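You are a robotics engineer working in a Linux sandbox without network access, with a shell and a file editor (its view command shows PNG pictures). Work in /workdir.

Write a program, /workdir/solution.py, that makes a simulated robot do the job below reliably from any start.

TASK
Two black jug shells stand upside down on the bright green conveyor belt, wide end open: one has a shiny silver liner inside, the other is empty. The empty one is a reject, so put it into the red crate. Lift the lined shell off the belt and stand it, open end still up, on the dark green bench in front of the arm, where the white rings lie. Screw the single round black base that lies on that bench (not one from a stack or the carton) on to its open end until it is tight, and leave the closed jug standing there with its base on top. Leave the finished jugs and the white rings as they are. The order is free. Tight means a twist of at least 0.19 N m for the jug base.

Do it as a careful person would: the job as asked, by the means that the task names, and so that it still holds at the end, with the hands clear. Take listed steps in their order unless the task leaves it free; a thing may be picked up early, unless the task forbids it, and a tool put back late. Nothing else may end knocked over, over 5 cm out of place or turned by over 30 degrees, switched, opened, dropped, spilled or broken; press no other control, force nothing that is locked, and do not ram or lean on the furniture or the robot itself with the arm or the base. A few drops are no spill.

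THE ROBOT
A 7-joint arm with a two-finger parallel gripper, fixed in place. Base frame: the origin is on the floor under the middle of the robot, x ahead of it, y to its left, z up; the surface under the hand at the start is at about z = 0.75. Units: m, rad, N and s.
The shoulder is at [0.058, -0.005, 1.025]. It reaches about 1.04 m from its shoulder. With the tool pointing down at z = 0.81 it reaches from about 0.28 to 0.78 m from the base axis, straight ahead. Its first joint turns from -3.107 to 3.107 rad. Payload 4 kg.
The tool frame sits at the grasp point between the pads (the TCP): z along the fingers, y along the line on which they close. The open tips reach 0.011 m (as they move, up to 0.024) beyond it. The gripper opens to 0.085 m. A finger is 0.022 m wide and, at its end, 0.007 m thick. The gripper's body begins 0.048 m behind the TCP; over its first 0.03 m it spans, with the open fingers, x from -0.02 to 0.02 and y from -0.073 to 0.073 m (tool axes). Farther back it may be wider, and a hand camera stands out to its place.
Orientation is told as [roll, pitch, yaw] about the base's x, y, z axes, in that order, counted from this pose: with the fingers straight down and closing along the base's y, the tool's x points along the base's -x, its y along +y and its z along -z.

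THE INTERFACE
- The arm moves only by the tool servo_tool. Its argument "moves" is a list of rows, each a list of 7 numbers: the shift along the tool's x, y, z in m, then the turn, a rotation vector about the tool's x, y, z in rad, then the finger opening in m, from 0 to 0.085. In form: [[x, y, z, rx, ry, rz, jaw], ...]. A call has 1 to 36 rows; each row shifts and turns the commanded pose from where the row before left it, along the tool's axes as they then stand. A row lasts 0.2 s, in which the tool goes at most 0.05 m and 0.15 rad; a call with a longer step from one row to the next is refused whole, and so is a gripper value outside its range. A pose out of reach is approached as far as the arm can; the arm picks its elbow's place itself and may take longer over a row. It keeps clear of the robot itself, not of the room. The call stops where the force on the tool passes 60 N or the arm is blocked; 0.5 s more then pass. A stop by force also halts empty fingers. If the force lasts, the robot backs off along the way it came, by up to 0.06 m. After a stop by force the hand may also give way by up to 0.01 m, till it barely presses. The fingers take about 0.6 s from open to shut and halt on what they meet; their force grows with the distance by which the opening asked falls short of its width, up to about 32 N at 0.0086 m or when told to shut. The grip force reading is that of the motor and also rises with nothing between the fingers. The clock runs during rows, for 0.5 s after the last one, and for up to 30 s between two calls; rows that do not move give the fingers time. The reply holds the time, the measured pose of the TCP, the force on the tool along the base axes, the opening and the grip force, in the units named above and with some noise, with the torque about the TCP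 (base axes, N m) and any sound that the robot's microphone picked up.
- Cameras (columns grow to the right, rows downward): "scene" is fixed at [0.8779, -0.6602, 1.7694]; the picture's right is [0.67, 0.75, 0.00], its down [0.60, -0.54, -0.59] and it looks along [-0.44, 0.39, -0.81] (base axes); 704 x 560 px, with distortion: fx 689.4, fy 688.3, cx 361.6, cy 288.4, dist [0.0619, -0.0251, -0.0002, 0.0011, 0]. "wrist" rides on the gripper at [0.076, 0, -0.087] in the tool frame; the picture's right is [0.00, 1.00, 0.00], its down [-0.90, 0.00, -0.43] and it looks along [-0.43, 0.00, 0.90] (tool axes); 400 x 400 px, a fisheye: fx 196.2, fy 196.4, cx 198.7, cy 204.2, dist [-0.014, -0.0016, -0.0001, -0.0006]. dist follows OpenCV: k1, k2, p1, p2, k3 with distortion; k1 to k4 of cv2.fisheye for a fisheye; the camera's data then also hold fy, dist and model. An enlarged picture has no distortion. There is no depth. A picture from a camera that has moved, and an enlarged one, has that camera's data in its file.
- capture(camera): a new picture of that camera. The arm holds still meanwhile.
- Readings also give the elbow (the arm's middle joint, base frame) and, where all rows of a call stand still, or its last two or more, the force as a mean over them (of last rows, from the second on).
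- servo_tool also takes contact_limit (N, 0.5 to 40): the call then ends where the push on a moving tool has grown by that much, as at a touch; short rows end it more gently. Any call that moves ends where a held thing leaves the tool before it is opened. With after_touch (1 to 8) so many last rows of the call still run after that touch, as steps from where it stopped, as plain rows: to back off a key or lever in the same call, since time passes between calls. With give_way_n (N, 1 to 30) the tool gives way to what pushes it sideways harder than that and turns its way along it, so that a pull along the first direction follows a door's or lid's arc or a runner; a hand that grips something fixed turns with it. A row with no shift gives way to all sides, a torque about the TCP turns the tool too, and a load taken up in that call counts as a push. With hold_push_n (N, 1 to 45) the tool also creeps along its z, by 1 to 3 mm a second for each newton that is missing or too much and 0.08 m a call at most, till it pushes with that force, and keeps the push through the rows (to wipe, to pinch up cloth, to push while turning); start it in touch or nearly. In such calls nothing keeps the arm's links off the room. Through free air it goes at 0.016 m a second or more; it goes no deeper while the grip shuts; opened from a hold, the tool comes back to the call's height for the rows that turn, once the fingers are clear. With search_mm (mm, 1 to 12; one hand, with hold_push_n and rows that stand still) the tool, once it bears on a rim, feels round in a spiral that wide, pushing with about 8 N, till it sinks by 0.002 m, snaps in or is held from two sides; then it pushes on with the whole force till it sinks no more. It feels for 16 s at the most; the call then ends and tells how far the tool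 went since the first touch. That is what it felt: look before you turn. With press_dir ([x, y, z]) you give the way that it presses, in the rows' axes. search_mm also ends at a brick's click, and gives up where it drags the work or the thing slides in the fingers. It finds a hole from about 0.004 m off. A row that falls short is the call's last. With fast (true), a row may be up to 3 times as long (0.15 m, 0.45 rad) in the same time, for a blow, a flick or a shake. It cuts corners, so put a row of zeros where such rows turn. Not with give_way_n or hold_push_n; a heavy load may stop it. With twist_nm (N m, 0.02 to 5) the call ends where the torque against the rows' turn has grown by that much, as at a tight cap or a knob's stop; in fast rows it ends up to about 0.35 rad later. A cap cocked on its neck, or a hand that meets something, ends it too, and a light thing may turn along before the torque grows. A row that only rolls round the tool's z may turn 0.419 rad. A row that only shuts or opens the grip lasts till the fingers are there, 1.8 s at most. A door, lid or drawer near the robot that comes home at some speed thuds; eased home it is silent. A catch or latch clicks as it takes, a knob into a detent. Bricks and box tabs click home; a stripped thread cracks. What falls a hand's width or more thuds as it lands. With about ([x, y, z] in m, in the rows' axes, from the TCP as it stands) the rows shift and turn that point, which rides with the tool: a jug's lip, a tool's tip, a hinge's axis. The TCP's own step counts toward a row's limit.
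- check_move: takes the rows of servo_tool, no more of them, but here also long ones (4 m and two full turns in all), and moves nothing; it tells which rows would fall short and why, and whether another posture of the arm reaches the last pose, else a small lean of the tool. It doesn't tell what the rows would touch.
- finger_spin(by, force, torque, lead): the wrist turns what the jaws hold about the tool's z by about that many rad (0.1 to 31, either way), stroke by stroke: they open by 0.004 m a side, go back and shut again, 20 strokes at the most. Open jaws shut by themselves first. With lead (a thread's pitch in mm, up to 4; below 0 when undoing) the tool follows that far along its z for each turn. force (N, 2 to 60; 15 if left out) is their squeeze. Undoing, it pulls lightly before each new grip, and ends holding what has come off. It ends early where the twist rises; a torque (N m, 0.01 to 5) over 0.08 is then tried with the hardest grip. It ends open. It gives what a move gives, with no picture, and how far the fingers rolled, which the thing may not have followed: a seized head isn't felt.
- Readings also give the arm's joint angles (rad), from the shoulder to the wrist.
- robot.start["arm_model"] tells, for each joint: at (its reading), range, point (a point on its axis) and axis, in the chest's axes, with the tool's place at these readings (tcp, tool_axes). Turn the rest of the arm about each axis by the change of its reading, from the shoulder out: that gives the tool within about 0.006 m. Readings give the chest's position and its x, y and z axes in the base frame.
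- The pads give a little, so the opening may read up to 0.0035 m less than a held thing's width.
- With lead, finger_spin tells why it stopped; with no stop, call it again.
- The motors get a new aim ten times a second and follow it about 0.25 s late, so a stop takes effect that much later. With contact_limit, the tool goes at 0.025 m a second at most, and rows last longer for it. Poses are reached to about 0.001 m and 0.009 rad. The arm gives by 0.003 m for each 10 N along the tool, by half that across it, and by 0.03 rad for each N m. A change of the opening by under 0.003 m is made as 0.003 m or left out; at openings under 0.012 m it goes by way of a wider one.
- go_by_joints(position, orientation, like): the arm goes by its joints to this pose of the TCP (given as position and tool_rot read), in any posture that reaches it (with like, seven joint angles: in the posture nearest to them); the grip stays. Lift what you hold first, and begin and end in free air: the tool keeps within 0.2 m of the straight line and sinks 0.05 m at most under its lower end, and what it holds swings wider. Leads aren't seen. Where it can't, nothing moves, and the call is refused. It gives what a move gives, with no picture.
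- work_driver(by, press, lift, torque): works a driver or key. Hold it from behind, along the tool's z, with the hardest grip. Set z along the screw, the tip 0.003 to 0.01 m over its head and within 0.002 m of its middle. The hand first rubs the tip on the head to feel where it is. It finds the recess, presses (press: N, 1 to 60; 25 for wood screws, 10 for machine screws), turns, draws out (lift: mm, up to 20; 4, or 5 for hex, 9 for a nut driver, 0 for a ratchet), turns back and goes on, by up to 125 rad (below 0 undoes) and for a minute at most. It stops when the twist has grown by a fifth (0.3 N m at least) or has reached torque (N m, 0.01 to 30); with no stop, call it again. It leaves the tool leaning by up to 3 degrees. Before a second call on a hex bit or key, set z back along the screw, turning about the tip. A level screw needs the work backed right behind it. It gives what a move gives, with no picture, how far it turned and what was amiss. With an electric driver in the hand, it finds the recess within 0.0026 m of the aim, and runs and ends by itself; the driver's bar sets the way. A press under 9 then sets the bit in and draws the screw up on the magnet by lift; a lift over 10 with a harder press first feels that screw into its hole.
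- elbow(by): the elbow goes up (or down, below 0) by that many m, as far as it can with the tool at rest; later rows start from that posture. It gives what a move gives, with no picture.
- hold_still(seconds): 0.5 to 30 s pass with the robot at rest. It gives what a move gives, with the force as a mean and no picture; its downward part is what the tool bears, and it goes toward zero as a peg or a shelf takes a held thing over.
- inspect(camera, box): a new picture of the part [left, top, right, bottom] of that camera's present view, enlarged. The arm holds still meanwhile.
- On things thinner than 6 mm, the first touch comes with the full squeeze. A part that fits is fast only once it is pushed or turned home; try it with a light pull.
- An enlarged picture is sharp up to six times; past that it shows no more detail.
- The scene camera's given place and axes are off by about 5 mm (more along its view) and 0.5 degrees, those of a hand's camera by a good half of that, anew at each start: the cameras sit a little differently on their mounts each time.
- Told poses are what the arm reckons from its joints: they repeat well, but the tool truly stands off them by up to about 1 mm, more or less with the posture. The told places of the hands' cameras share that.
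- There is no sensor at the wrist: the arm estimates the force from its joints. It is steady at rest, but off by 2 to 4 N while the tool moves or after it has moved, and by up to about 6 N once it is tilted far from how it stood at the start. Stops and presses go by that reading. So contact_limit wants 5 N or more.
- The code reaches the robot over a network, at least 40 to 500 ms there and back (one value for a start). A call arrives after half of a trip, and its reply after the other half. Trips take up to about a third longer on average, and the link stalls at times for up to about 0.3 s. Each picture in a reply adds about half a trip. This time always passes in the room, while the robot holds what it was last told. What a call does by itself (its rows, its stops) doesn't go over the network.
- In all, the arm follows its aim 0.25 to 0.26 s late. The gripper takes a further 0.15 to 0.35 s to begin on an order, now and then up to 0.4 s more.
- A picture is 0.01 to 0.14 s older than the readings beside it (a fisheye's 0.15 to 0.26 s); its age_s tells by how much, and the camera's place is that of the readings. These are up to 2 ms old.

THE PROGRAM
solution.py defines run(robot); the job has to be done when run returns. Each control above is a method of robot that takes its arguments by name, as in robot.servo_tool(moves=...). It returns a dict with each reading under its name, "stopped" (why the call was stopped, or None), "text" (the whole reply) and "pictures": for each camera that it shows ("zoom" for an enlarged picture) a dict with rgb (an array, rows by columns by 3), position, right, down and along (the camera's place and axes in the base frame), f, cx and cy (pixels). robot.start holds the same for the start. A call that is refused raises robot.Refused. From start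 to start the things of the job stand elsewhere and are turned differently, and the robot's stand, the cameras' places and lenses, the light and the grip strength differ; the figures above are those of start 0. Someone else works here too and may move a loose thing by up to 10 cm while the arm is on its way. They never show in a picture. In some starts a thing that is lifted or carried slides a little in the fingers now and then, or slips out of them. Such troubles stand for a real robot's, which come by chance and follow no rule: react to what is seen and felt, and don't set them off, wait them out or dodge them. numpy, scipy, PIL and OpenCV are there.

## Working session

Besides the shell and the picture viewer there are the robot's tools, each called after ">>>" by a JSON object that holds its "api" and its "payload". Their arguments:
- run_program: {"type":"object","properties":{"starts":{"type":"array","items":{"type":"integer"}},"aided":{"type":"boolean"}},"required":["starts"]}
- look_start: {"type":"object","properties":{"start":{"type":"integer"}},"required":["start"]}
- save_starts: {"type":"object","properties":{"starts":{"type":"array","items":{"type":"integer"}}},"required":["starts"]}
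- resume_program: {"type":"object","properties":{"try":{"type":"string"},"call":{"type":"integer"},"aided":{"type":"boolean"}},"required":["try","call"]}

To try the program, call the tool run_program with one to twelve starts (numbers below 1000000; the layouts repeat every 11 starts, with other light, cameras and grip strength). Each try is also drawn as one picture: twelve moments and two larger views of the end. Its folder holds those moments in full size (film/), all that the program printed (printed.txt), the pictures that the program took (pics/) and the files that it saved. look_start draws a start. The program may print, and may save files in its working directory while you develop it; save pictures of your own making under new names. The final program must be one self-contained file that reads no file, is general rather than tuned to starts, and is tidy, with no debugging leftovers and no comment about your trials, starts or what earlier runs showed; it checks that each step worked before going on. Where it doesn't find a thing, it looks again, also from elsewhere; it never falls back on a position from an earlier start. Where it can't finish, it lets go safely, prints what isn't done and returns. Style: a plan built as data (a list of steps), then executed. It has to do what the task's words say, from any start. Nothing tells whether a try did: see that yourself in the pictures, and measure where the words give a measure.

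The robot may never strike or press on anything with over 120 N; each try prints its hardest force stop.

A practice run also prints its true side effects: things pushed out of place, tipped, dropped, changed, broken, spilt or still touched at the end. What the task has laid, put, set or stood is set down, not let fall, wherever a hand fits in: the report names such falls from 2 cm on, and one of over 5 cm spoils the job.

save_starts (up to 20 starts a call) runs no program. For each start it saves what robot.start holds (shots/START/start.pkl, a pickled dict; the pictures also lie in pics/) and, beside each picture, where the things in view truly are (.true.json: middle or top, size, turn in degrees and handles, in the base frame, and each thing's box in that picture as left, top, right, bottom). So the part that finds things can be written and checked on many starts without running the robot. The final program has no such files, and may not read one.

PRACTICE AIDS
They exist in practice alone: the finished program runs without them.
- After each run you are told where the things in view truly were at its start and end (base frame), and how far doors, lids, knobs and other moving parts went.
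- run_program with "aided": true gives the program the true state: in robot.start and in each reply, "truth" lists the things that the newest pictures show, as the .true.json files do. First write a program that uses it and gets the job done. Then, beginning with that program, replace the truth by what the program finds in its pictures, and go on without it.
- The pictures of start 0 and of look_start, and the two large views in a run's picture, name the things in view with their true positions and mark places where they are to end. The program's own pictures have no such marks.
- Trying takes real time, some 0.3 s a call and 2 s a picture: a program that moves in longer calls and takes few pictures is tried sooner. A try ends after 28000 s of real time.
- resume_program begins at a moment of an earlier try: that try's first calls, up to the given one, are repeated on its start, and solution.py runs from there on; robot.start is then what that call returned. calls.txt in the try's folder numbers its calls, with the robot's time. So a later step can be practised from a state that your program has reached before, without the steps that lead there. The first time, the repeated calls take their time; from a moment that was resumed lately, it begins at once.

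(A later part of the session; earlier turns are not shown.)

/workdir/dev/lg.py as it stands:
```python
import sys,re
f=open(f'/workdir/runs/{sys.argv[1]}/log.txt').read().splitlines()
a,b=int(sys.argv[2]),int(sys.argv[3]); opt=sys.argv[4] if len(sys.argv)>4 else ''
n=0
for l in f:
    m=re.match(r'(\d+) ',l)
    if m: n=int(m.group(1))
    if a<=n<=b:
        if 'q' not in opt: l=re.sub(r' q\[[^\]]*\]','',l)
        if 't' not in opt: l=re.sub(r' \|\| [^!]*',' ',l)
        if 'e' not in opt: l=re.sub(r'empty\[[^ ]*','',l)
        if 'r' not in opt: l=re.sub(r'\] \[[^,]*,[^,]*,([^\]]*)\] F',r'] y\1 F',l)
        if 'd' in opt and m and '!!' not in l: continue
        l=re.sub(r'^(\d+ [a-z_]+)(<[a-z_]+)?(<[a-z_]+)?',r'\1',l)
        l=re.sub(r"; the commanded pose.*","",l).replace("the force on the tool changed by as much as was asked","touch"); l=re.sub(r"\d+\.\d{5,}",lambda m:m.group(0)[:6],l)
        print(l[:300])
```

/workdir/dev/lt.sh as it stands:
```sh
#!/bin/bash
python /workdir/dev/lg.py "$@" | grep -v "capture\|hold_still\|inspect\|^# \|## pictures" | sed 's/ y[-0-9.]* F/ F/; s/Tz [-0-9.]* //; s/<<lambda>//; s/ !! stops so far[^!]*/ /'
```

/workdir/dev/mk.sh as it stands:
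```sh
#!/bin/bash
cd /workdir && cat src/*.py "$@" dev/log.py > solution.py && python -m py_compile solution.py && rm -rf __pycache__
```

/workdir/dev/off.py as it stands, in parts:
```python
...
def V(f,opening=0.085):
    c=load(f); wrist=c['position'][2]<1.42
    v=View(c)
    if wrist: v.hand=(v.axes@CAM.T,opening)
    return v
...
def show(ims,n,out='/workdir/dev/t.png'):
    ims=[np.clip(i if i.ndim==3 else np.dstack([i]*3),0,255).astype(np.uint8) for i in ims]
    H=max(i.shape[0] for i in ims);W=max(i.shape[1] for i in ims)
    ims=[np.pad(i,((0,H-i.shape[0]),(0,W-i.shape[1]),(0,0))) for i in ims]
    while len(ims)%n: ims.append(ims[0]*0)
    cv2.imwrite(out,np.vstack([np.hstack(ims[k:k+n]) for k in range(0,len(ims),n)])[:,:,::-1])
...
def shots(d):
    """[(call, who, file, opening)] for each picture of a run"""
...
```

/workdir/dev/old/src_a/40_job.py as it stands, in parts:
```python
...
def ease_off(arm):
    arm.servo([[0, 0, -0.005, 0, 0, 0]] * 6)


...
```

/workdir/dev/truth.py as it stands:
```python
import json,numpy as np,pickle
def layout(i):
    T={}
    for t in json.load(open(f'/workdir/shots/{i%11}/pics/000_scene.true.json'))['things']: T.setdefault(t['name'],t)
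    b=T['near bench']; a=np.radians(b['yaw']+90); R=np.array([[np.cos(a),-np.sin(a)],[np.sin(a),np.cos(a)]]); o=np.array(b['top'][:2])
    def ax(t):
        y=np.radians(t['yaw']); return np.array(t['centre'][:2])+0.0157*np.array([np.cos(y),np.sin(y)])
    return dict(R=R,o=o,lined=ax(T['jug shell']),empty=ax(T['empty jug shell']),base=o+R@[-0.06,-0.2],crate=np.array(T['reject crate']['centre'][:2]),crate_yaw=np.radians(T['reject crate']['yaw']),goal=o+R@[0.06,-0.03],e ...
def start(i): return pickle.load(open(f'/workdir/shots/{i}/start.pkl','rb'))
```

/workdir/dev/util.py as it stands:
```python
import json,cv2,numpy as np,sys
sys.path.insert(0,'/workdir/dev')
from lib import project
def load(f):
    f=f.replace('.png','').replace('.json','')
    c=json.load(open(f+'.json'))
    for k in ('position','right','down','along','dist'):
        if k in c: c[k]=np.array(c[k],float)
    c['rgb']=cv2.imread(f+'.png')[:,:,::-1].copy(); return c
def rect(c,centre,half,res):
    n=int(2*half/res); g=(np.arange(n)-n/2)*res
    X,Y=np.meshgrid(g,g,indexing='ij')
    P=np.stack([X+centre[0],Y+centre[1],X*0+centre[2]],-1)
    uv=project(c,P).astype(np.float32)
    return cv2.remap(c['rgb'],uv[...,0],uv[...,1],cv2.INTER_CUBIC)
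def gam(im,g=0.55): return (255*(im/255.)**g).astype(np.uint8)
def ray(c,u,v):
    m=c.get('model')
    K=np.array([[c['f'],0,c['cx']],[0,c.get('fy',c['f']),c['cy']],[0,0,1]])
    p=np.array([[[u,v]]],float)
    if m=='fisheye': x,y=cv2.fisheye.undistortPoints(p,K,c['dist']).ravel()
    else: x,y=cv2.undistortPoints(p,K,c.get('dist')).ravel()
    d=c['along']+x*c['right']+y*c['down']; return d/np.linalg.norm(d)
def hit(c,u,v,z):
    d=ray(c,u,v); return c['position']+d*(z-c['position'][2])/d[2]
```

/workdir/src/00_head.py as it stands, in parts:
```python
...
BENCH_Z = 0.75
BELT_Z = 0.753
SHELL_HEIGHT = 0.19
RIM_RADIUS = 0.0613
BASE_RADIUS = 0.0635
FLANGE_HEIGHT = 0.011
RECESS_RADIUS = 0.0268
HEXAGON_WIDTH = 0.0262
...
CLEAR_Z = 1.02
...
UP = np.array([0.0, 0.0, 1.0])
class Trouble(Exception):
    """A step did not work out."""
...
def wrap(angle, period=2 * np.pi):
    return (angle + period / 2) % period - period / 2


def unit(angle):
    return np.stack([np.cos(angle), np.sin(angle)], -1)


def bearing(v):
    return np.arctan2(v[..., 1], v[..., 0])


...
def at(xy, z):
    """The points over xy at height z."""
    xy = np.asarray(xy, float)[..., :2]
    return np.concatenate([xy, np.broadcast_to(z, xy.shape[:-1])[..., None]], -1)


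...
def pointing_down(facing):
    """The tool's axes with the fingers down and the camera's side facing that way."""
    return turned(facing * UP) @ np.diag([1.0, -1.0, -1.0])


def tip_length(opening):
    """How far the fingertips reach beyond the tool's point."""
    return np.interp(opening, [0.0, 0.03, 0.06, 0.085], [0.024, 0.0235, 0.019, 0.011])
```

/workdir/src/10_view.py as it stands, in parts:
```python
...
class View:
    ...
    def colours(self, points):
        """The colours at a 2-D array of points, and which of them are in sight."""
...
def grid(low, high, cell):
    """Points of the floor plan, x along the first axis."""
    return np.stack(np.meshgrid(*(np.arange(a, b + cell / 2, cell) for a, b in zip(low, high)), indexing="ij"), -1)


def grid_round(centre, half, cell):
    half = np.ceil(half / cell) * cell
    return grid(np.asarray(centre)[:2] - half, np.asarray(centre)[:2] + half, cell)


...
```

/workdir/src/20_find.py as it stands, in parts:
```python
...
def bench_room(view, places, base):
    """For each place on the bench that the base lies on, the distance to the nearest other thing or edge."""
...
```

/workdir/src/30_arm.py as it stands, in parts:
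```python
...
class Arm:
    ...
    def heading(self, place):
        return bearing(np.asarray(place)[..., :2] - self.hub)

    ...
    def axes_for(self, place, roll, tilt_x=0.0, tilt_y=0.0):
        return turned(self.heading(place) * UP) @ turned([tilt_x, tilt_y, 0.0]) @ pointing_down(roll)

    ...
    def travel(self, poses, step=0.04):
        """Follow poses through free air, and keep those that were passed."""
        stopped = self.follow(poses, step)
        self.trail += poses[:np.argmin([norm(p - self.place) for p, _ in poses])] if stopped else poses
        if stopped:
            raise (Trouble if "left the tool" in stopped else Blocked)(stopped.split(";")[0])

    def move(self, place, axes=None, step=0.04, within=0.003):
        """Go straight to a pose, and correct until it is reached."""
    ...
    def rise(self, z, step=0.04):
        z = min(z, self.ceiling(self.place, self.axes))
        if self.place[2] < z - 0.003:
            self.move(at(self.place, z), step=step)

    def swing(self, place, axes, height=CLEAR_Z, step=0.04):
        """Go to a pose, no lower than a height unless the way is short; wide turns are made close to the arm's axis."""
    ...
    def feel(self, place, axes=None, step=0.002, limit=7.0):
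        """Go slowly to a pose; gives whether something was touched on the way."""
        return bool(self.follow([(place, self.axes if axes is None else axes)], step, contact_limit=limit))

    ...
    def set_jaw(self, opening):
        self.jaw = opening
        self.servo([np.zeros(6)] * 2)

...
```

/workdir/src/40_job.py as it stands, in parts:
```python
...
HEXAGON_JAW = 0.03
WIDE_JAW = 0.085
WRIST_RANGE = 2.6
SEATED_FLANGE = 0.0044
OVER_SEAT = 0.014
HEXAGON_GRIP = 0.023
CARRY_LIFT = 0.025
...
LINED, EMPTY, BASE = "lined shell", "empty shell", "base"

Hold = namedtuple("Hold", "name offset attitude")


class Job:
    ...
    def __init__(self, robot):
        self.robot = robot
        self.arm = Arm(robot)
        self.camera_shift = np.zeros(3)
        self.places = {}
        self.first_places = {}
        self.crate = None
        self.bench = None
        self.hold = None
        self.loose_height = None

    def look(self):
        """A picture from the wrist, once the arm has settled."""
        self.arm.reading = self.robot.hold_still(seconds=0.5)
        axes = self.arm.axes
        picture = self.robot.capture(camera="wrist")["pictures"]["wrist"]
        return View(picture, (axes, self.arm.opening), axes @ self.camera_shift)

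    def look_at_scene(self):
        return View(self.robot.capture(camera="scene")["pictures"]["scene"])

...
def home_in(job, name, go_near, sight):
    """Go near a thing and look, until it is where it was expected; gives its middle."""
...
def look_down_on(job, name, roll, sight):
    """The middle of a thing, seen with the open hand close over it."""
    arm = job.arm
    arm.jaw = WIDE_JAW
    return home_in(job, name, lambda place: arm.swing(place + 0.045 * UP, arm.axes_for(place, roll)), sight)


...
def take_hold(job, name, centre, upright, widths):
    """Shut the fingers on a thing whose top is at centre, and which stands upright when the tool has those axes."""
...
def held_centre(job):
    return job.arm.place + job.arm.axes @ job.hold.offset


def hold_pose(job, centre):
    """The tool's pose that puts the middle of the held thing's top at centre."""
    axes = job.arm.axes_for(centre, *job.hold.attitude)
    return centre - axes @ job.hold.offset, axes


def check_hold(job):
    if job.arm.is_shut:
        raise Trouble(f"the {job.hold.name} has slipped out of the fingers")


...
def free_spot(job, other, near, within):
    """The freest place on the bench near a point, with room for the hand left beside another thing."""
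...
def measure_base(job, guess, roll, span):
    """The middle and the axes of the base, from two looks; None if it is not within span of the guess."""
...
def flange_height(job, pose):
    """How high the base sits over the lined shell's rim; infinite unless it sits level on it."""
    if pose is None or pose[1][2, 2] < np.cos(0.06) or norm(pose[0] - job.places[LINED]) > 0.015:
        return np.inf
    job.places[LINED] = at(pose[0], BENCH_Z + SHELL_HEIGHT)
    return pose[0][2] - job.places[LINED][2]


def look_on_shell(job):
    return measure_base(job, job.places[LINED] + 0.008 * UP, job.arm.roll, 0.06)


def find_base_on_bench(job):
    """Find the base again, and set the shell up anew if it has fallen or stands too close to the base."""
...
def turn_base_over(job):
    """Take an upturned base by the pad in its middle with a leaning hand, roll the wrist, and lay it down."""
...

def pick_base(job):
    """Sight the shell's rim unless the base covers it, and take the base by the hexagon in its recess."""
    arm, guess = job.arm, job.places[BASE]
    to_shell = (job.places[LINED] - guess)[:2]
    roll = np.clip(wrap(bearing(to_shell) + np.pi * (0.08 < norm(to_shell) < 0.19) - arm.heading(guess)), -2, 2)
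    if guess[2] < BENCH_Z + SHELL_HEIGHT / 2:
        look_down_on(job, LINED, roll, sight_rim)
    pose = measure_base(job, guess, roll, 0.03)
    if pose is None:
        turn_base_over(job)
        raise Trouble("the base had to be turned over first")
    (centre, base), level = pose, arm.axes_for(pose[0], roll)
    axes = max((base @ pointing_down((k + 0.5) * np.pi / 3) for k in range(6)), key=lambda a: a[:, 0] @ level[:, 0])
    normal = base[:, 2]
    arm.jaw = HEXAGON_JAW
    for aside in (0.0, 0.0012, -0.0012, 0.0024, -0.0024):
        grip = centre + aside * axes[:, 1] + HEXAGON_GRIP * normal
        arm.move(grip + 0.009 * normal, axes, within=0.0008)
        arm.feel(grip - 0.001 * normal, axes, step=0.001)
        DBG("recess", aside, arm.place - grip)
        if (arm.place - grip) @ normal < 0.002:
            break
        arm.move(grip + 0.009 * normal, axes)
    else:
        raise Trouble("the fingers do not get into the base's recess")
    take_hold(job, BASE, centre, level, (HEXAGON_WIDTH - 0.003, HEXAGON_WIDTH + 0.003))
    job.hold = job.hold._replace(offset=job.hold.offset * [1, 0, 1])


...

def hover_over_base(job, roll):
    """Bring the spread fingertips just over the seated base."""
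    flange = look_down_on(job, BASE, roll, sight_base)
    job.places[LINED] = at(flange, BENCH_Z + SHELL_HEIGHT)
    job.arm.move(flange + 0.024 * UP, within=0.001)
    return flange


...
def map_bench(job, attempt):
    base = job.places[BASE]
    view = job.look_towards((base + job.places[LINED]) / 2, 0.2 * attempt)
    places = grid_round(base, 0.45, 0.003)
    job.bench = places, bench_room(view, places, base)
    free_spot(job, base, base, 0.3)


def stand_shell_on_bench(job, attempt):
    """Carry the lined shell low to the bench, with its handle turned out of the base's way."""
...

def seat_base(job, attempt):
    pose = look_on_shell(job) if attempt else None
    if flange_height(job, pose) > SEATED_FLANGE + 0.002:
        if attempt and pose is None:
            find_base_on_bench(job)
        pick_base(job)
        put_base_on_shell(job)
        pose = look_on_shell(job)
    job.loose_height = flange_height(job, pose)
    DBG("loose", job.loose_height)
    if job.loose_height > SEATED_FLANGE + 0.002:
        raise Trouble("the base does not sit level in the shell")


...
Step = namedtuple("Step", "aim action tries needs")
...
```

View /workdir/dev/t.png

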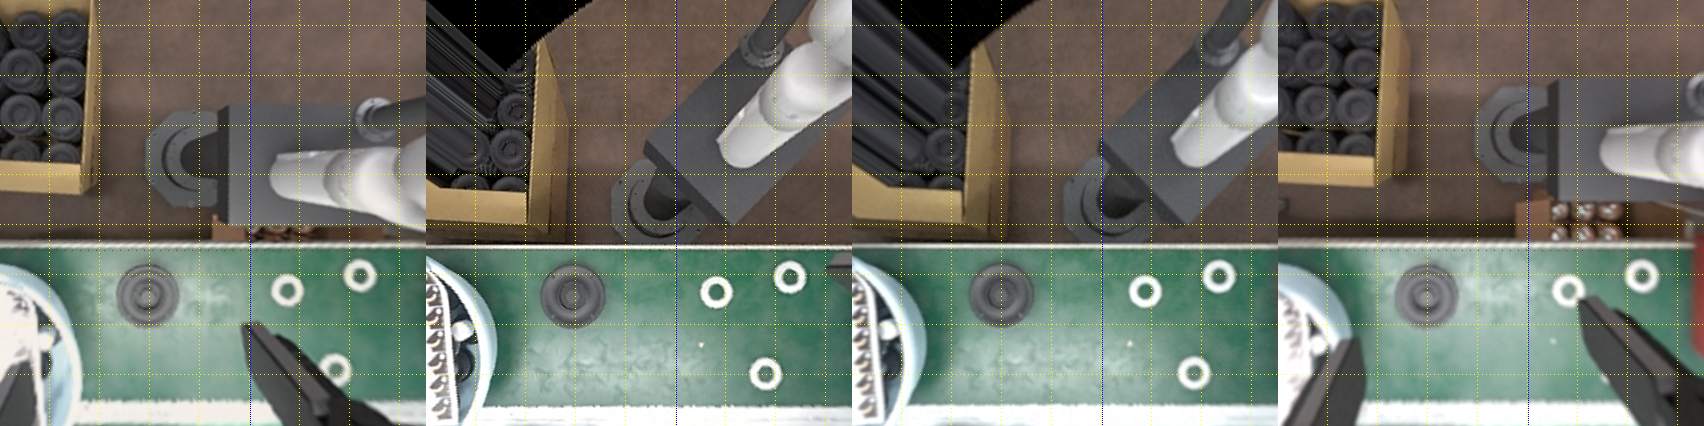

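```bash
cd /workdir && cat >> src/20_find.py <<'E'


def bench_edge(places, room, hub):
    """The bench's edge on the arm's side: its point nearest to the arm, and the direction on to the bench."""
    border = places[(room > 0) & ~ndimage.binary_erosion(room > 0)] - hub
    angles, distances = np.radians(np.arange(-90, 90, 0.25)), np.arange(0.05, 0.35, 0.001)
    votes = np.array([np.histogram(border @ unit(angle), distances)[0] for angle in angles], float)
    best = np.unravel_index(ndimage.gaussian_filter1d(votes, 2).argmax(), votes.shape)
    return hub + distances[best[1]] * unit(angles[best[0]]), unit(angles[best[0]])
E
python - <<'E'
exec(open('/workdir/dev/off.py').read())
import ast
ims=[]
for r,s in [('021',s) for s in range(101,113)]+[('026',s) for s in range(113,125)]:
    S=shots(f'{r}_start{s}'); L=layout(s)
    x=[x for x in S if 'look_round<look_t' in x[1]][0]
    cal=ast.literal_eval(re.findall(r'## calibration (\[[^]]*\])',open(f'/workdir/runs/{r}_start{s}/log.txt').read())[-1])
    v=V(x[2]); v.eye=v.eye+v.hand[0]@np.array(cal[2:]); base=at(cal[:2],0.761)
    places=grid_round(base,0.45,0.003); room=bench_room(v,places,base); hub=np.array([0.058,-0.005])
    p,n=bench_edge(places,room,hub); t=np.array([n[1],-n[0]])
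    print(s,((p+0.33*t-L['o'])@L['R']).round(4),round(np.degrees(bearing(n@L['R'])),1),end=' | ')
    if s in (113,115,119,121):
        ims.append(room*1500+60*(room>0))
        x=[x for x in S if 'home_in<calib' in x[1]][0]; v=V(x[2]); v.eye=v.eye+v.hand[0]@np.array(cal[2:])
        g=grid((-0.2,-0.3),(-0.1,-0.2),1/3000); rgb,_=v.colours(at(L['o']+g@L['R'].T,0.75)); rgb[::30,:20]=(255,0,0); ims.append(rgb)
show(ims,4)
print([(j['range']) if isinstance(j,dict) else j for j in [start(1)['arm_model']]])
E
```

```text
101 [-0.1519 -0.1367] -0.5 | 102 [-0.1499 -0.2363] -0.5 | 103 [-0.151 -0.135] 0.0 | 104 [-0.1499 -0.1938] -0.3 | 105 [-0.1519 -0.1937] -0.3 | 106 [-0.149  -0.1919] 0.2 | 107 [-0.1497 -0.1417] 0.2 | 108 [-0.1486 -0.1341] 0.2 | 109 [-0.151 -0.135] 0.0 | 110 [-0.1519 -0.1937] -0.3 | 111 [-0.1504 -0.2357] -0.2 | 112 [-0.1519 -0.1367] -0.5 | 113 [-0.1524 -0.2356] -0.2 | 114 [-0.1494 -0.1359] -0.2 | 115 [-0.1475 -0.1928] 0.0 | 116 [-0.1485 -0.1928] 0.0 | 117 [-0.1519 -0.1937] -0.3 | 118 [-0.1502 -0.1426] 0.0 | 119 [-0.1509 -0.1368] -0.5 | 120 [-0.15  -0.135] 0.0 | 121 [-0.1465 -0.1928] 0.0 | 122 [-0.1494 -0.2357] -0.2 | 123 [-0.151 -0.135] 0.0 | 124 [-0.1513 -0.237 ] -0.8 | [[[-3.05433, 3.05433], [-2.19911, 2.19911], [-3.05433, 3.05433], [0.03491, 2.53073], [-3.05433, 3.05433], [-2.04204, 2.04204], [-3.05433, 3.05433]]]
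```

View /workdir/dev/t.png

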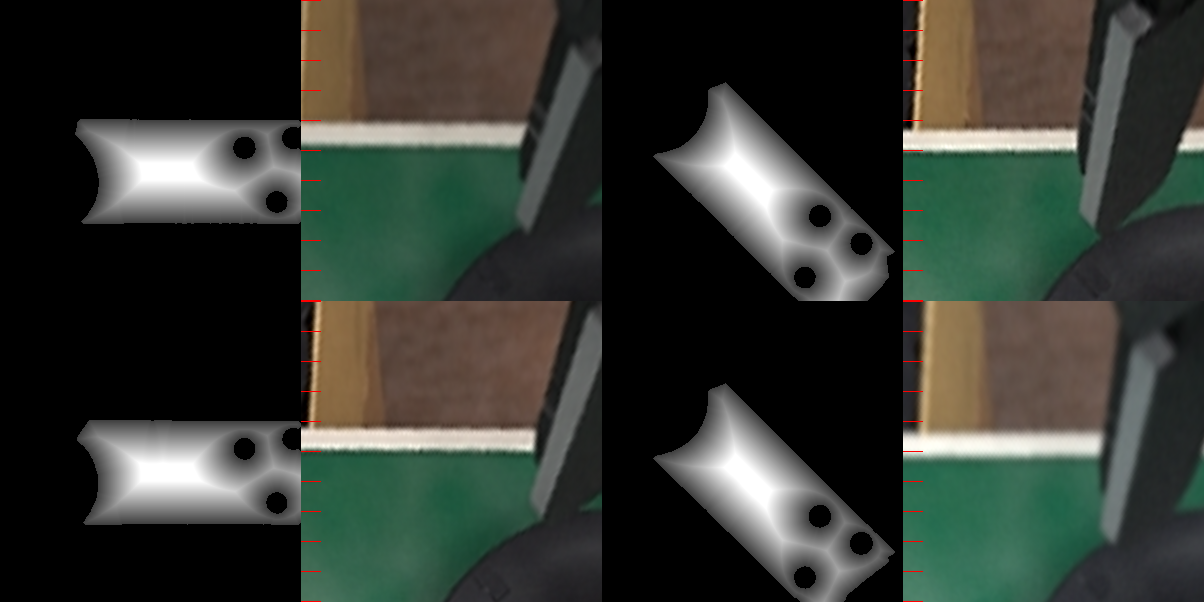

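```bash
cd /workdir && rm -rf dev/old/src_c && cp -r src dev/old/src_c && python - <<'E'
p='src/40_job.py'; s=open(p).read()
a=s.index('def pick_base'); b=s.index('def hover_over_base')
s=s[:a]+'''def take_hexagon(job, pose, roll):
    """Take the base by the hexagon in its recess. This hold is shallow, and good for short low moves only."""
    arm, (centre, base) = job.arm, pose
    level, normal = arm.axes_for(centre, roll), base[:, 2]
    axes = max((base @ pointing_down((k + 0.5) * np.pi / 3) for k in range(6)), key=lambda a: a[:, 0] @ level[:, 0])
    arm.jaw = HEXAGON_JAW
    for aside in (0.0, 0.0012, -0.0012, 0.0024, -0.0024):
        grip = centre + aside * axes[:, 1] + HEXAGON_GRIP * normal
        arm.move(grip + 0.009 * normal, axes, within=0.0008)
        arm.feel(grip - 0.001 * normal, axes, step=0.001)
        DBG("recess", aside, arm.place - grip)
        if (arm.place - grip) @ normal < 0.002:
            break
        arm.move(grip + 0.009 * normal, axes)
    else:
        raise Trouble("the fingers do not get into the base's recess")
    take_hold(job, BASE, centre, level, (HEXAGON_WIDTH - 0.003, HEXAGON_WIDTH + 0.003))
    job.hold = job.hold._replace(offset=job.hold.offset * [1, 0, 1])


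def leave_hexagon(job):
    check_hold(job)
    job.places[BASE], job.hold = held_centre(job), None
    job.arm.set_jaw(HEXAGON_JAW + 0.001)
    job.arm.ease_off()


def move_base_to_edge(job):
    """Lay the base so that it juts out over the bench's edge, where a finger gets under it."""
    arm, guess = job.arm, job.places[BASE]
    roll = np.clip(wrap(bearing(guess - job.places[LINED]) - arm.heading(guess)), -2, 2)
    pose = measure_base(job, guess, roll, 0.03)
    if pose is None:
        turn_base_over(job)
        raise Trouble("the base had to be turned over first")
    take_hexagon(job, pose, roll)
    place, axes = hold_pose(job, job.ledge.place)
    arm.travel([(arm.place + 0.008 * UP, arm.axes), (place + 0.008 * UP, axes)], 0.01)
    arm.feel(place - 0.001 * UP, axes)
    DBG("ledge", arm.place - place)
    leave_hexagon(job)


def lay_base_on_shell(job):
    """Pinch the jutting base deeply with a level hand, and lay it on the shell as far in as the lower finger allows."""
    arm, axes = job.arm, job.ledge.axes
    inward = axes[:, 2]
    look_down_on(job, LINED, wrap(bearing(axes[:, 0]) - arm.heading(job.places[LINED])), sight_rim)
    upright, rim, centre = arm.axes, job.places[LINED], job.places[BASE]
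    to_grip = (PINCH_DEPTH - BASE_RADIUS - tip_length(BASE_HEIGHT)) * inward + (BASE_HEIGHT / 2 - FLANGE_HEIGHT) * UP
    before = centre + to_grip - 0.045 * inward
    arm.jaw = LEVEL_JAW
    arm.travel([(at(arm.place, CLEAR_Z), upright), (at(before, 0.95), axes), (before + 0.02 * UP, axes)])
    arm.move(before, axes)
    arm.feel(centre + to_grip, axes, step=0.004)
    DBG("pinch", arm.place - centre - to_grip)
    take_hold(job, BASE, centre, axes, (BASE_HEIGHT - 0.004, BASE_HEIGHT + 0.004))
    DBG(job.look() and job.look_at_scene() and "pictures")
    place = rim + FLANGE_HEIGHT * UP - (PINCH_DEPTH + 0.004) * inward + to_grip
    beside = place + at(0.14 * unit(bearing(centre - rim)), 0.025)
    arm.travel([(arm.place + 0.03 * UP, axes), (beside, axes), (place + 0.012 * UP, axes)], 0.025)
    DBG(job.look() and job.look_at_scene() and "pictures")
    arm.feel(place - 0.002 * UP, axes)
    DBG("laid", arm.place - place)
    check_hold(job)
    job.places[BASE], job.hold = held_centre(job), None
    arm.set_jaw(LEVEL_JAW)
    DBG(job.look() and job.look_at_scene() and "pictures")
    arm.ease_off()
    arm.travel([(place - 0.05 * inward, axes), (at(place - 0.05 * inward, CLEAR_Z), axes), (at(rim, CLEAR_Z), upright)])


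def lower_into_shell(job):
    """Lower the held base on to the shell, feeling round for the opening; gives whether it went in."""
    arm = job.arm
    seat, axes = hold_pose(job, job.places[LINED] + SEATED_FLANGE * UP)
    for aside in 0.002 * np.array([[0, 0], [1, 0], [-1, 0], [0, 1], [0, -1], [0, 0]]):
        arm.move(seat + at(aside, OVER_SEAT), axes, step=0.01, within=0.001)
        arm.feel(seat + at(aside, -0.006), axes)
        DBG("seated", arm.place - seat)
        check_hold(job)
        if abs(arm.place[2] - seat[2]) < 0.003:
            return True
    return False


def centre_base(job, pose):
    """Shift a base that lies on the shell's rim into the opening; look for the rim anew if it does not go in."""
    arm = job.arm
    height = job.places[LINED][2] + SEATED_FLANGE + OVER_SEAT

    def uncover(rim):
        arm.move(*hold_pose(job, at(rim - 0.04 * arm.axes[:, 0], height)), step=0.01)

    take_hexagon(job, pose, np.clip(arm.roll, -2, 2))
    arm.travel([hold_pose(job, at(pose[0], height))], 0.005)
    if not lower_into_shell(job):
        arm.rise(arm.place[2] + OVER_SEAT / 2)
        home_in(job, LINED, uncover, sight_rim)
        lower_into_shell(job)
    leave_hexagon(job)


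'''+s[b:]
a=s.index('def seat_base'); b=s.index('    job.loose_height = flange_height(job, pose)')
s=s[:a]+'''def seat_base(job, attempt):
    pose = look_on_shell(job) if attempt else None
    if pose is None:
        if attempt:
            find_base_on_bench(job)
        move_base_to_edge(job)
        lay_base_on_shell(job)
        pose = look_on_shell(job)
    if pose and flange_height(job, pose) > SEATED_FLANGE + 0.002:
        centre_base(job, pose)
        pose = look_on_shell(job)
'''+s[b:]
s=s.replace('''    free_spot(job, base, base, 0.3)


def stand''','''    nearest, inward = bench_edge(*job.bench, job.arm.hub)
    along = np.cross(at(inward, 0.0), UP)
    along *= np.sign((base[:2] - nearest) @ along[:2])
    place = at(nearest + (BASE_RADIUS - PINCH_DEPTH - EDGE_STRIP - 0.004) * inward, base[2]) + 0.33 * along
    job.ledge = Pose(place, np.column_stack([along, np.cross(at(inward, 0.0), along), at(inward, 0.0)]))
    free_spot(job, base, base, 0.3)


def stand''')
s=s.replace("        self.bench = None\n","        self.bench = None\n        self.ledge = None\n")
s=s.replace('Hold = namedtuple("Hold", "name offset attitude")\n','Hold = namedtuple("Hold", "name offset attitude")\nPose = namedtuple("Pose", "place axes")\n')
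s=s.replace("OVER_SEAT = 0.014\n","OVER_SEAT = 0.011\nPINCH_DEPTH = 0.026\n").replace("WIDE_JAW = 0.085\n","LEVEL_JAW = 0.048\nWIDE_JAW = 0.085\n")
open(p,'w').write(s)
p='src/00_head.py'; s=open(p).read()
s=s.replace("FLANGE_HEIGHT = 0.011\n","BASE_HEIGHT = 0.016\nFLANGE_HEIGHT = 0.011\n").replace("BELT_Z = 0.753\n","BELT_Z = 0.753\nEDGE_STRIP = 0.008\n")
open(p,'w').write(s)
E
cat > dev/x.py <<'E'

def probe_lip(job, attempt):
    arm = job.arm; inward = job.ledge.axes[:, 2]; arm.jaw = 0.0
    axes = pointing_down(bearing(job.ledge.axes[:, 0]))
    for d in (0.012, 0.029):
        p = at(job.ledge.place - d * inward, 0.795)
        arm.swing(p, axes); arm.feel(at(p, 0.765), axes); DBG("lip", d, arm.place - 0.024 * UP); arm.rise(0.8)
PLAN = PLAN[:4] + [Step("lip", probe_lip, 1, [])] + [PLAN[4], PLAN[5]._replace(tries=2)]
E
dev/mk.sh dev/x.py
```

```text
(no output)
```

>>> {"api": "run_program", "payload": {"starts": [115]}}

```text
start 115: the program ran to its end; ended at 207 s after 124 calls; force stops 0; side effects: base tipped; picture: runs/033_start115/film.png
truly, at the start (base frame, m): empty jug shell middle [0.678, -0.335, 0.848], turned -39.0 degrees; reject crate middle [0.586, 0.031, 0.82], turned 47.0 degrees; jug shell middle [0.534, -0.484, 0.848], turned 15.0 degrees; near bench top [0.218, -0.359, 0.75], turned -135.0 degrees; jug base middle [0.034, -0.458, 0.758], turned -135.0 degrees; pressure screw middle [0.034, -0.458, 0.758], turned to 0.0 degrees (shut 0.0, open 900.0); silicone seal ring middle [0.23, -0.252, 0.752], turned -135.0 degrees; silicone seal ring middle [0.293, -0.672, 0.925], turned 23.0 degrees; jug stopper middle [-0.062, -0.635, 0.786], turned -135.0 degrees; vacuum jug middle [0.289, -0.656, 0.855], turned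 -76.0 degrees; jug stopper middle [-0.068, -0.68, 0.8], turned -135.0 degrees; vacuum jug's liner middle [0.293, -0.672, 0.847], turned 23.0 degrees; silicone seal ring middle [0.188, -0.774, 0.925], turned 60.0 degrees
truly, at the end (base frame, m): empty jug shell middle [0.678, -0.335, 0.848], turned -39.0 degrees; reject crate middle [0.586, 0.031, 0.82], turned 47.0 degrees; jug shell middle [0.25, -0.382, 0.845], turned -80.0 degrees; near bench top [0.218, -0.359, 0.75], turned -135.0 degrees; pressure screw middle [0.068, -0.439, 0.759], turned to 0.1 degrees (shut 0.0, open 900.0); jug base middle [0.068, -0.439, 0.758], turned 34.0 degrees; jug shell's liner middle [0.253, -0.398, 0.852], turned 121.0 degrees; jug stopper middle [-0.062, -0.635, 0.786], turned -135.0 degrees; jug stopper middle [-0.068, -0.68, 0.8], turned -135.0 degrees; silicone seal ring middle [0.293, -0.672, 0.925], turned 23.0 degrees; jug stopper middle [-0.031, -0.708, 0.786], turned -105.0 degrees; vacuum jug middle [0.289, -0.656, 0.855], turned -76.0 degrees; silicone seal ring middle [0.188, -0.774, 0.925], turned 60.0 degrees; vacuum jug's liner middle [0.293, -0.672, 0.847], turned 23.0 degrees; vacuum jug middle [0.193, -0.759, 0.855], turned -108.0 degrees; silicone seal ring middle [0.23, -0.252, 0.752], turned -135.0 degrees
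truly, parts that move: pressure screw turns from 0 (shut) to 900 (open) degrees: 0 at the start, 0 to 0.2 on the way, 0.1 at the end; pressure screw turns from 0 (shut) to 900 (open) degrees: 0.2 at the start, 0.2 to 0.2 on the way, 0.2 at the end; pressure screw turns from 0 (shut) to 900 (open) degrees: 0 at the start, 0 to 0 on the way, 0 at the end
Trying to set the base on the lined shell: the arm does not reach the place
Trying to set the base on the lined shell: stopped in row 6: the held thing left the tool
Not done: set the base on the lined shell
```

```bash
cd /workdir && d=$(ls runs | tail -1); grep "## lip" runs/$d/log.txt; dev/lt.sh $d 62 130 q | cut -c1-200
```

```text
## lip 0.012 [-0.0088, -0.3974, 0.7502]
## lip 0.029 [-0.0213, -0.3853, 0.7502]
62 set_jaw [2] t112.2 [0.0343,-0.4588,0.7842] F[-1.0,-1.2,-0.6] o 0.0272 33.3 q[-1.7,0.7,-0.1,1.8,0.1,0.6,-1.8]
63 move_base_to_edge [8] t114.5 [-0.0003,-0.4045,0.7916] F[-1.1,-0.4,-0.1] o 0.0272 33.3 q[-1.9,0.6,-0.2,2.0,0.2,0.6,-1.5]
64 feel [5,7.0] t116.1 [-0.001,-0.4062,0.7841] F[0.1,0.7,2.2] o 0.0272 32.8 q[-1.9,0.6,-0.2,2.0,0.2,0.6,-1.4]
## ledge [-0.0002, -0.0007, -0.0]
65 set_jaw [2] t117.4 [-0.0012,-0.4065,0.7838] F[-0.3,-1.8,1.8] o 0.0312 0.5 q[-1.9,0.6,-0.2,2.0,0.2,0.5,-1.4]
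66 ease_off [6] t119.3 [-0.0008,-0.4063,0.8132] F[-1.0,1.0,-1.6] o 0.0308 0.0 q[-1.9,0.6,-0.2,1.9,0.2,0.6,-1.4]
67 swing<home_in [14] t122.8 [0.2536,-0.3962,0.9845] F[-0.5,-0.7,-3.4] o 0.0853 0.1 q[-1.5,0.4,-0.5,1.6,0.2,1.2,-1.4]
## rim [0.2505, -0.3993] 0.7024 [0.252, -0.3978, 0.9389] 0.5889
70 lay_base_on_shell [17] t129.8 [-0.0759,-0.3312,0.7785] F[1.7,-2.5,-1.9] o 0.0484 0.2 q[-2.8,1.4,0.0,1.9,-1.1,1.5,1.7]
71 move [1] t130.7 [-0.0768,-0.3311,0.7573] F[3.8,-3.4,0.6] o 0.0484 0.1 q[-2.8,1.5,0.0,1.8,-1.1,1.5,1.7]
72 feel [12,7.0] t133.8 [-0.0443,-0.3629,0.7586] F[2.2,-4.4,-1.1] o 0.0484 0.0 q[-2.8,1.5,-0.1,1.9,-1.2,1.4,1.7]
## pinch [0.0003, 0.0001, 0.0006]
73 set_jaw [2] t135.6 [-0.0465,-0.3617,0.7591] F[-0.2,0.7,-1.9] o 0.0159 33.2 q[-2.8,1.5,-0.1,1.9,-1.2,1.4,1.7]
77 lay_base_on_shell [17] t140.7 [0.0768,-0.3391,0.9698] F[2.0,-3.5,-0.3] o 0.0159 32.5 q[-2.8,1.0,-0.3,2.5,-1.4,1.2,1.9] !! out of reach,approached as far as the arm can: row 13 (row 13: joint 4 at i
81 feel [36,7.0] t144.4 [0.0833,-0.3397,0.9676] F[2.4,-3.0,-1.0] o 0.0159 32.7 q[-3.1,1.1,-0.6,2.5,-1.4,0.9,1.8] !! out of reach,approached as far as the arm can: row 5 (row 5: joint 1,4 at its end (1
82 feel [21,7.0] t145.9 [0.0876,-0.3406,0.9664] F[1.2,-3.2,-3.2] o 0.0159 32.8 q[-3.1,1.2,-0.6,2.5,-1.4,0.9,1.8] !! out of reach,approached as far as the arm can: row 4 (row 4: joint 1,4 at its end (1
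## laid [-0.0999, -0.0073, 0.0184]
83 set_jaw [2] t147.4 [0.0875,-0.3407,0.9664] F[3.3,-3.1,-1.0] o 0.048 0.1 q[-3.1,1.1,-0.6,2.5,-1.4,0.9,1.8] !! heard: thud
87 ease_off [6] t151.1 [0.0657,-0.3197,0.9659] F[3.0,-2.8,-3.6] o 0.048 0.0 q[-3.1,1.1,-0.5,2.5,-1.2,1.0,1.7]
88 lay_base_on_shell [16] t152.0 [0.074,-0.3183,0.9639] F[2.0,-5.0,-0.8] o 0.048 0.1 q[-3.1,1.1,-0.5,2.5,-1.3,1.0,1.8] !! out of reach,approached as far as the arm can: row 1 (row 1: joint 1,4 at its 
89 swing [15] t153.4 [0.0728,-0.3186,0.9824] F[1.9,-1.2,-2.3] o 0.0848 0.0 q[-3.1,1.0,-0.5,2.5,-1.3,1.1,1.7] !! out of reach,approached as far as the arm can: row 1 (row 1: joint 1,4 at its end (1 is 
93 set_jaw [2] t156.2 [0.0728,-0.3187,0.9823] F[1.8,-1.2,-2.2] o 0.0848 0.0 q[-3.1,1.0,-0.5,2.5,-1.3,1.1,1.7]
94 ease_off [6] t158.1 [0.0511,-0.2979,0.9822] F[2.8,-4.1,-1.5] o 0.0848 0.0 q[-3.1,0.9,-0.3,2.5,-1.1,1.2,1.7]
95 move [2] t159.1 [0.0516,-0.298,1.0194] F[1.9,-4.1,-1.9] o 0.0848 0.1 q[-3.0,0.8,-0.2,2.5,-1.1,1.4,1.6]
96 swing [14] t163.2 [0.2519,-0.3974,1.0139] F[0.4,0.5,-0.5] o 0.0848 0.0 q[-0.9,0.3,0.3,1.6,-0.1,1.3,-1.2]
99 swing [11] t167.6 [0.2532,-0.3977,1.0132] F[-2.3,-0.1,-1.6] o 0.0848 0.0 q[-1.1,0.3,0.1,1.5,-0.0,1.3,-0.1]
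## measured [0.2558, -0.4065, 0.9202] 34.3352 0.2187
## rim [0.254, -0.3998] 0.6859 [0.2528, -0.398, 0.9393] 0.8167
104 swing [13] t174.4 [0.2111,-0.3255,1.1897] F[0.3,0.1,-3.4] o 0.0848 0.0 q[-0.9,0.1,0.3,1.3,-0.0,1.8,-1.5]
## search base [array([ 0.0731, -0.4177])]
107 swing [13] t179.3 [0.0709,-0.4185,0.8273] F[1.8,0.9,-2.1] o 0.0848 0.1 q[-1.3,0.6,0.4,1.9,-0.3,0.7,-1.8]
110 swing [11] t183.6 [0.0735,-0.418,0.8254] F[-0.7,1.1,-2.5] o 0.0848 0.1 q[-1.5,0.6,0.1,1.9,-0.1,0.7,-0.8]
## measured [0.0696, -0.4142, 0.7457] 4.884 0.3349
## base [0.0652, -0.4158] 0.665 [0.0699, -0.4152, 0.7524] 0.75
## room 0.1273 [0.0367, -0.5093]
115 swing [12] t190.9 [0.0589,-0.4135,0.8249] F[-0.6,-3.0,-2.7] o 0.0432 0.0 q[-2.3,0.8,-0.3,1.9,-0.8,0.9,-0.6]
116 feel [21,7.0] t195.8 [0.0596,-0.4134,0.7847] F[-1.0,-1.0,3.4] o 0.0432 0.2 q[-2.3,0.9,-0.3,1.9,-0.8,0.9,-0.5]
## pad [-0.0, -0.0003, 0.0004]
117 set_jaw [2] t197.7 [0.0594,-0.4138,0.7855] F[-1.8,-2.5,3.1] o 0.0328 33.1 q[-2.3,0.9,-0.3,1.9,-0.8,0.9,-0.5]
118 swing [11] t199.4 [0.0598,-0.4607,0.8126] F[-1.9,-1.8,-3.3] o 0.0 26.5 q[-2.2,0.9,-0.3,1.8,-0.8,1.0,-0.7] !! stopped in row 6: the held thing left the tool
122 set_jaw [2] t202.7 [0.0601,-0.4608,0.8128] F[-0.5,-3.0,-3.0] o 0.024 0.0 q[-2.3,0.9,-0.3,1.8,-0.8,1.0,-0.7]
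123 ease_off [6] t204.5 [0.0372,-0.4566,0.8319] F[0.6,-1.1,-1.4] o 0.024 0.1 q[-2.3,0.9,-0.2,1.7,-0.8,1.0,-0.7]
124 move [10] t207.2 [0.0377,-0.4561,1.0198] F[0.0,-2.8,-2.4] o 0.024 0.1 q[-2.3,0.5,-0.2,1.6,-0.7,1.4,-1.0]
```

```bash
cd /workdir && python - <<'E'
p='src/40_job.py'; s=open(p).read()
a=s.index('def lay_base_on_shell'); b=s.index('def lower_into_shell')
s=s[:a]+'''def pinch_base(job):
    """Pinch the jutting base deeply, from above and below, with a level hand."""
    arm, axes, centre = job.arm, job.ledge.axes, job.places[BASE]
    grip = at(centre, BENCH_Z + BASE_HEIGHT / 2) + (PINCH_DEPTH - BASE_RADIUS - tip_length(BASE_HEIGHT)) * axes[:, 2]
    before = grip - 0.045 * axes[:, 2]
    arm.jaw = LEVEL_JAW
    arm.travel([(at(arm.place, CLEAR_Z), arm.axes), (at(before, 0.95), axes), (before + 0.02 * UP, axes)])
    arm.move(before, axes)
    arm.feel(grip, axes, step=0.004)
    DBG("pinch", arm.place - grip)
    take_hold(job, BASE, centre, axes, (BASE_HEIGHT - 0.004, BASE_HEIGHT + 0.004))


def lay_base_on_shell(job):
    """Bring the jutting base to the shell, and lay it on the rim as far in as the lower finger allows."""
    arm = job.arm
    look_down_on(job, LINED, wrap(bearing(job.ledge.axes[:, 0]) - arm.heading(job.places[LINED])), sight_rim)
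    upright, rim = arm.axes, job.places[LINED]
    pinch_base(job)
    axes = hold_pose(job, rim)[1]
    place = rim + BASE_HEIGHT / 2 * UP - (BASE_RADIUS + tip_length(BASE_HEIGHT) + 0.004) * axes[:, 2]
    beside = place + at(0.14 * unit(bearing(job.places[BASE] - rim)), 0.025)
    arm.travel([(arm.place + 0.03 * UP, arm.axes), (beside, axes)], 0.025)
    DBG(job.look() and job.look_at_scene() and "pictures")
    arm.move(place + 0.012 * UP, axes, step=0.02)
    arm.feel(place - 0.002 * UP, axes)
    DBG("laid", arm.place - place)
    check_hold(job)
    job.places[BASE], job.hold = held_centre(job), None
    DBG("expected", job.places[BASE])
    arm.set_jaw(LEVEL_JAW)
    DBG(job.look() and job.look_at_scene() and "pictures")
    arm.ease_off()
    arm.travel([(place - 0.045 * axes[:, 2], axes), (at(place - 0.045 * axes[:, 2], CLEAR_Z), axes),
                (at(rim, CLEAR_Z), upright)])


'''+s[b:]
open(p,'w').write(s)
E
cat > dev/x.py <<'E'

PLAN = PLAN[:5] + [PLAN[5]._replace(tries=3)]
E
dev/mk.sh dev/x.py
```

```text
(no output)
```

>>> {"api": "run_program", "payload": {"starts": [114,115,124]}}

```text
start 114: the program ran to its end; ended at 272 s after 140 calls; force stops 0; side effects: none; picture: runs/034_start114/film.png
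truly, at the start (base frame, m): empty jug shell middle [0.725, 0.136, 0.848], turned -90.0 degrees; reject crate middle [0.392, 0.277, 0.82], turned 84.0 degrees; jug shell middle [0.72, -0.065, 0.848], turned 60.0 degrees; near bench top [0.408, -0.2, 0.75], turned -90.0 degrees
truly, at the end (base frame, m): empty jug shell middle [0.725, 0.136, 0.848], turned -90.0 degrees; reject crate middle [0.392, 0.277, 0.82], turned 84.0 degrees; jug shell middle [0.446, -0.197, 0.845], turned -31.0 degrees; jug base middle [0.46, -0.205, 0.942], turned -117.0 degrees; pressure screw middle [0.46, -0.205, 0.941], turned to 0.5 degrees (shut 0.0, open 900.0); silicone seal ring middle [0.682, -0.368, 0.925], turned 68.0 degrees; silicone seal ring middle [0.341, -0.115, 0.752], turned -90.0 degrees; vacuum jug middle [0.668, -0.359, 0.855], turned -31.0 degrees; silicone seal ring middle [0.503, -0.018, 0.752], turned -50.0 degrees; vacuum jug's liner middle [0.682, -0.368, 0.847], turned 68.0 degrees; jug base middle [0.682, -0.368, 0.761], turned -31.0 degrees; silicone seal ring middle [0.31, 0.032, 0.752], turned -70.0 degrees; silicone seal ring middle [0.68, -0.514, 0.925], turned 105.0 degrees; vacuum jug middle [0.673, -0.5, 0.855], turned -63.0 degrees; silicone seal ring middle [0.815, -0.374, 0.925], turned -6.0 degrees; vacuum jug middle [0.806, -0.361, 0.855], turned -53.0 degrees
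truly, parts that move: pressure screw turns from 0 (shut) to 900 (open) degrees: 0 at the start, 0 to 0.7 on the way, 0.5 at the end
Trying to set the base on the lined shell: the fingers have not got hold of the base

start 115: the program ran to its end; ended at 170 s after 99 calls; force stops 0; side effects: none; picture: runs/034_start115/film.png
truly, at the start (base frame, m): empty jug shell middle [0.678, -0.335, 0.848], turned -39.0 degrees; reject crate middle [0.586, 0.031, 0.82], turned 47.0 degrees; jug shell middle [0.534, -0.484, 0.848], turned 15.0 degrees; near bench top [0.218, -0.359, 0.75], turned -135.0 degrees; jug base middle [0.034, -0.458, 0.758], turned -135.0 degrees; pressure screw middle [0.034, -0.458, 0.758], turned to 0.0 degrees (shut 0.0, open 900.0); silicone seal ring middle [0.23, -0.252, 0.752], turned -135.0 degrees; silicone seal ring middle [0.293, -0.672, 0.925], turned 23.0 degrees; jug stopper middle [-0.062, -0.635, 0.786], turned -135.0 degrees; vacuum jug middle [0.289, -0.656, 0.855], turned -76.0 degrees; jug stopper middle [-0.068, -0.68, 0.8], turned -135.0 degrees; vacuum jug's liner middle [0.293, -0.672, 0.847], turned 23.0 degrees; silicone seal ring middle [0.188, -0.774, 0.925], turned 60.0 degrees
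truly, at the end (base frame, m): empty jug shell middle [0.678, -0.335, 0.848], turned -39.0 degrees; reject crate middle [0.586, 0.031, 0.82], turned 47.0 degrees; jug shell middle [0.247, -0.384, 0.845], turned -79.0 degrees; jug base middle [0.25, -0.399, 0.942], turned -152.0 degrees; pressure screw middle [0.25, -0.399, 0.941], turned to 8.7 degrees (shut 0.0, open 900.0); silicone seal ring middle [0.293, -0.672, 0.925], turned 23.0 degrees; silicone seal ring middle [0.23, -0.252, 0.752], turned -135.0 degrees; vacuum jug middle [0.289, -0.656, 0.855], turned -76.0 degrees; silicone seal ring middle [0.414, -0.297, 0.752], turned -95.0 degrees; vacuum jug's liner middle [0.293, -0.672, 0.847], turned 23.0 degrees; jug base middle [0.293, -0.672, 0.761], turned -76.0 degrees; silicone seal ring middle [0.313, -0.126, 0.752], turned -115.0 degrees; silicone seal ring middle [0.188, -0.774, 0.925], turned 60.0 degrees; vacuum jug middle [0.193, -0.759, 0.855], turned -108.0 degrees; silicone seal ring middle [0.383, -0.77, 0.925], turned -51.0 degrees; vacuum jug middle [0.385, -0.754, 0.855], turned -98.0 degrees
truly, parts that move: pressure screw turns from 0 (shut) to 900 (open) degrees: 0 at the start, 0 to 8.7 on the way, 8.7 at the end; pressure screw turns from 0 (shut) to 900 (open) degrees: 1 at the start, 1 to 1 on the way, 1 at the end; pressure screw turns from 0 (shut) to 900 (open) degrees: 0 at the start, 0 to 0 on the way, 0 at the end; pressure screw turns from 0 (shut) to 900 (open) degrees: 1 at the start, 1 to 1 on the way, 1 at the end

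start 124: the program ran to its end; ended at 226 s after 132 calls; force stops 0; side effects: none; picture: runs/034_start124/film.png
truly, at the start (base frame, m): empty jug shell middle [0.675, 0.236, 0.848], turned -90.0 degrees; reject crate middle [0.305, 0.45, 0.82], turned 90.0 degrees; jug shell middle [0.67, 0.035, 0.848], turned 60.0 degrees; near bench top [0.358, -0.1, 0.75], turned -90.0 degrees; silicone seal ring middle [0.26, 0.131, 0.752], turned -70.0 degrees; silicone seal ring middle [0.453, 0.082, 0.752], turned -50.0 degrees; silicone seal ring middle [0.29, -0.015, 0.752], turned -90.0 degrees; jug shell's liner middle [0.678, 0.048, 0.855], turned -100.0 degrees
truly, at the end (base frame, m): empty jug shell middle [0.675, 0.236, 0.848], turned -90.0 degrees; reject crate middle [0.305, 0.45, 0.82], turned 90.0 degrees; jug shell middle [0.392, -0.095, 0.845], turned -26.0 degrees; jug base middle [0.407, -0.102, 0.942], turned -58.0 degrees; pressure screw middle [0.407, -0.102, 0.941], turned to 0.1 degrees (shut 0.0, open 900.0); silicone seal ring middle [0.632, -0.268, 0.925], turned 68.0 degrees; silicone seal ring middle [0.29, -0.015, 0.752], turned -90.0 degrees; vacuum jug middle [0.618, -0.26, 0.855], turned -31.0 degrees; silicone seal ring middle [0.453, 0.082, 0.752], turned -50.0 degrees; vacuum jug's liner middle [0.632, -0.268, 0.847], turned 68.0 degrees; jug base middle [0.632, -0.268, 0.761], turned -31.0 degrees; silicone seal ring middle [0.26, 0.131, 0.752], turned -70.0 degrees; silicone seal ring middle [0.63, -0.415, 0.925], turned 105.0 degrees; vacuum jug middle [0.623, -0.4, 0.855], turned -63.0 degrees; silicone seal ring middle [0.765, -0.274, 0.925], turned -6.0 degrees; vacuum jug middle [0.756, -0.262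, 0.855], turned -53.0 degrees
truly, parts that move: pressure screw turns from 0 (shut) to 900 (open) degrees: 0 at the start, 0 to 0.1 on the way, 0.1 at the end; pressure screw turns from 0 (shut) to 900 (open) degrees: 0.1 at the start, 0.1 to 0.1 on the way, 0.1 at the end; pressure screw turns from 0 (shut) to 900 (open) degrees: 0 at the start, 0 to 0 on the way, 0 at the end
Trying to set the base on the lined shell: stopped in row 5: the held thing left the tool
```

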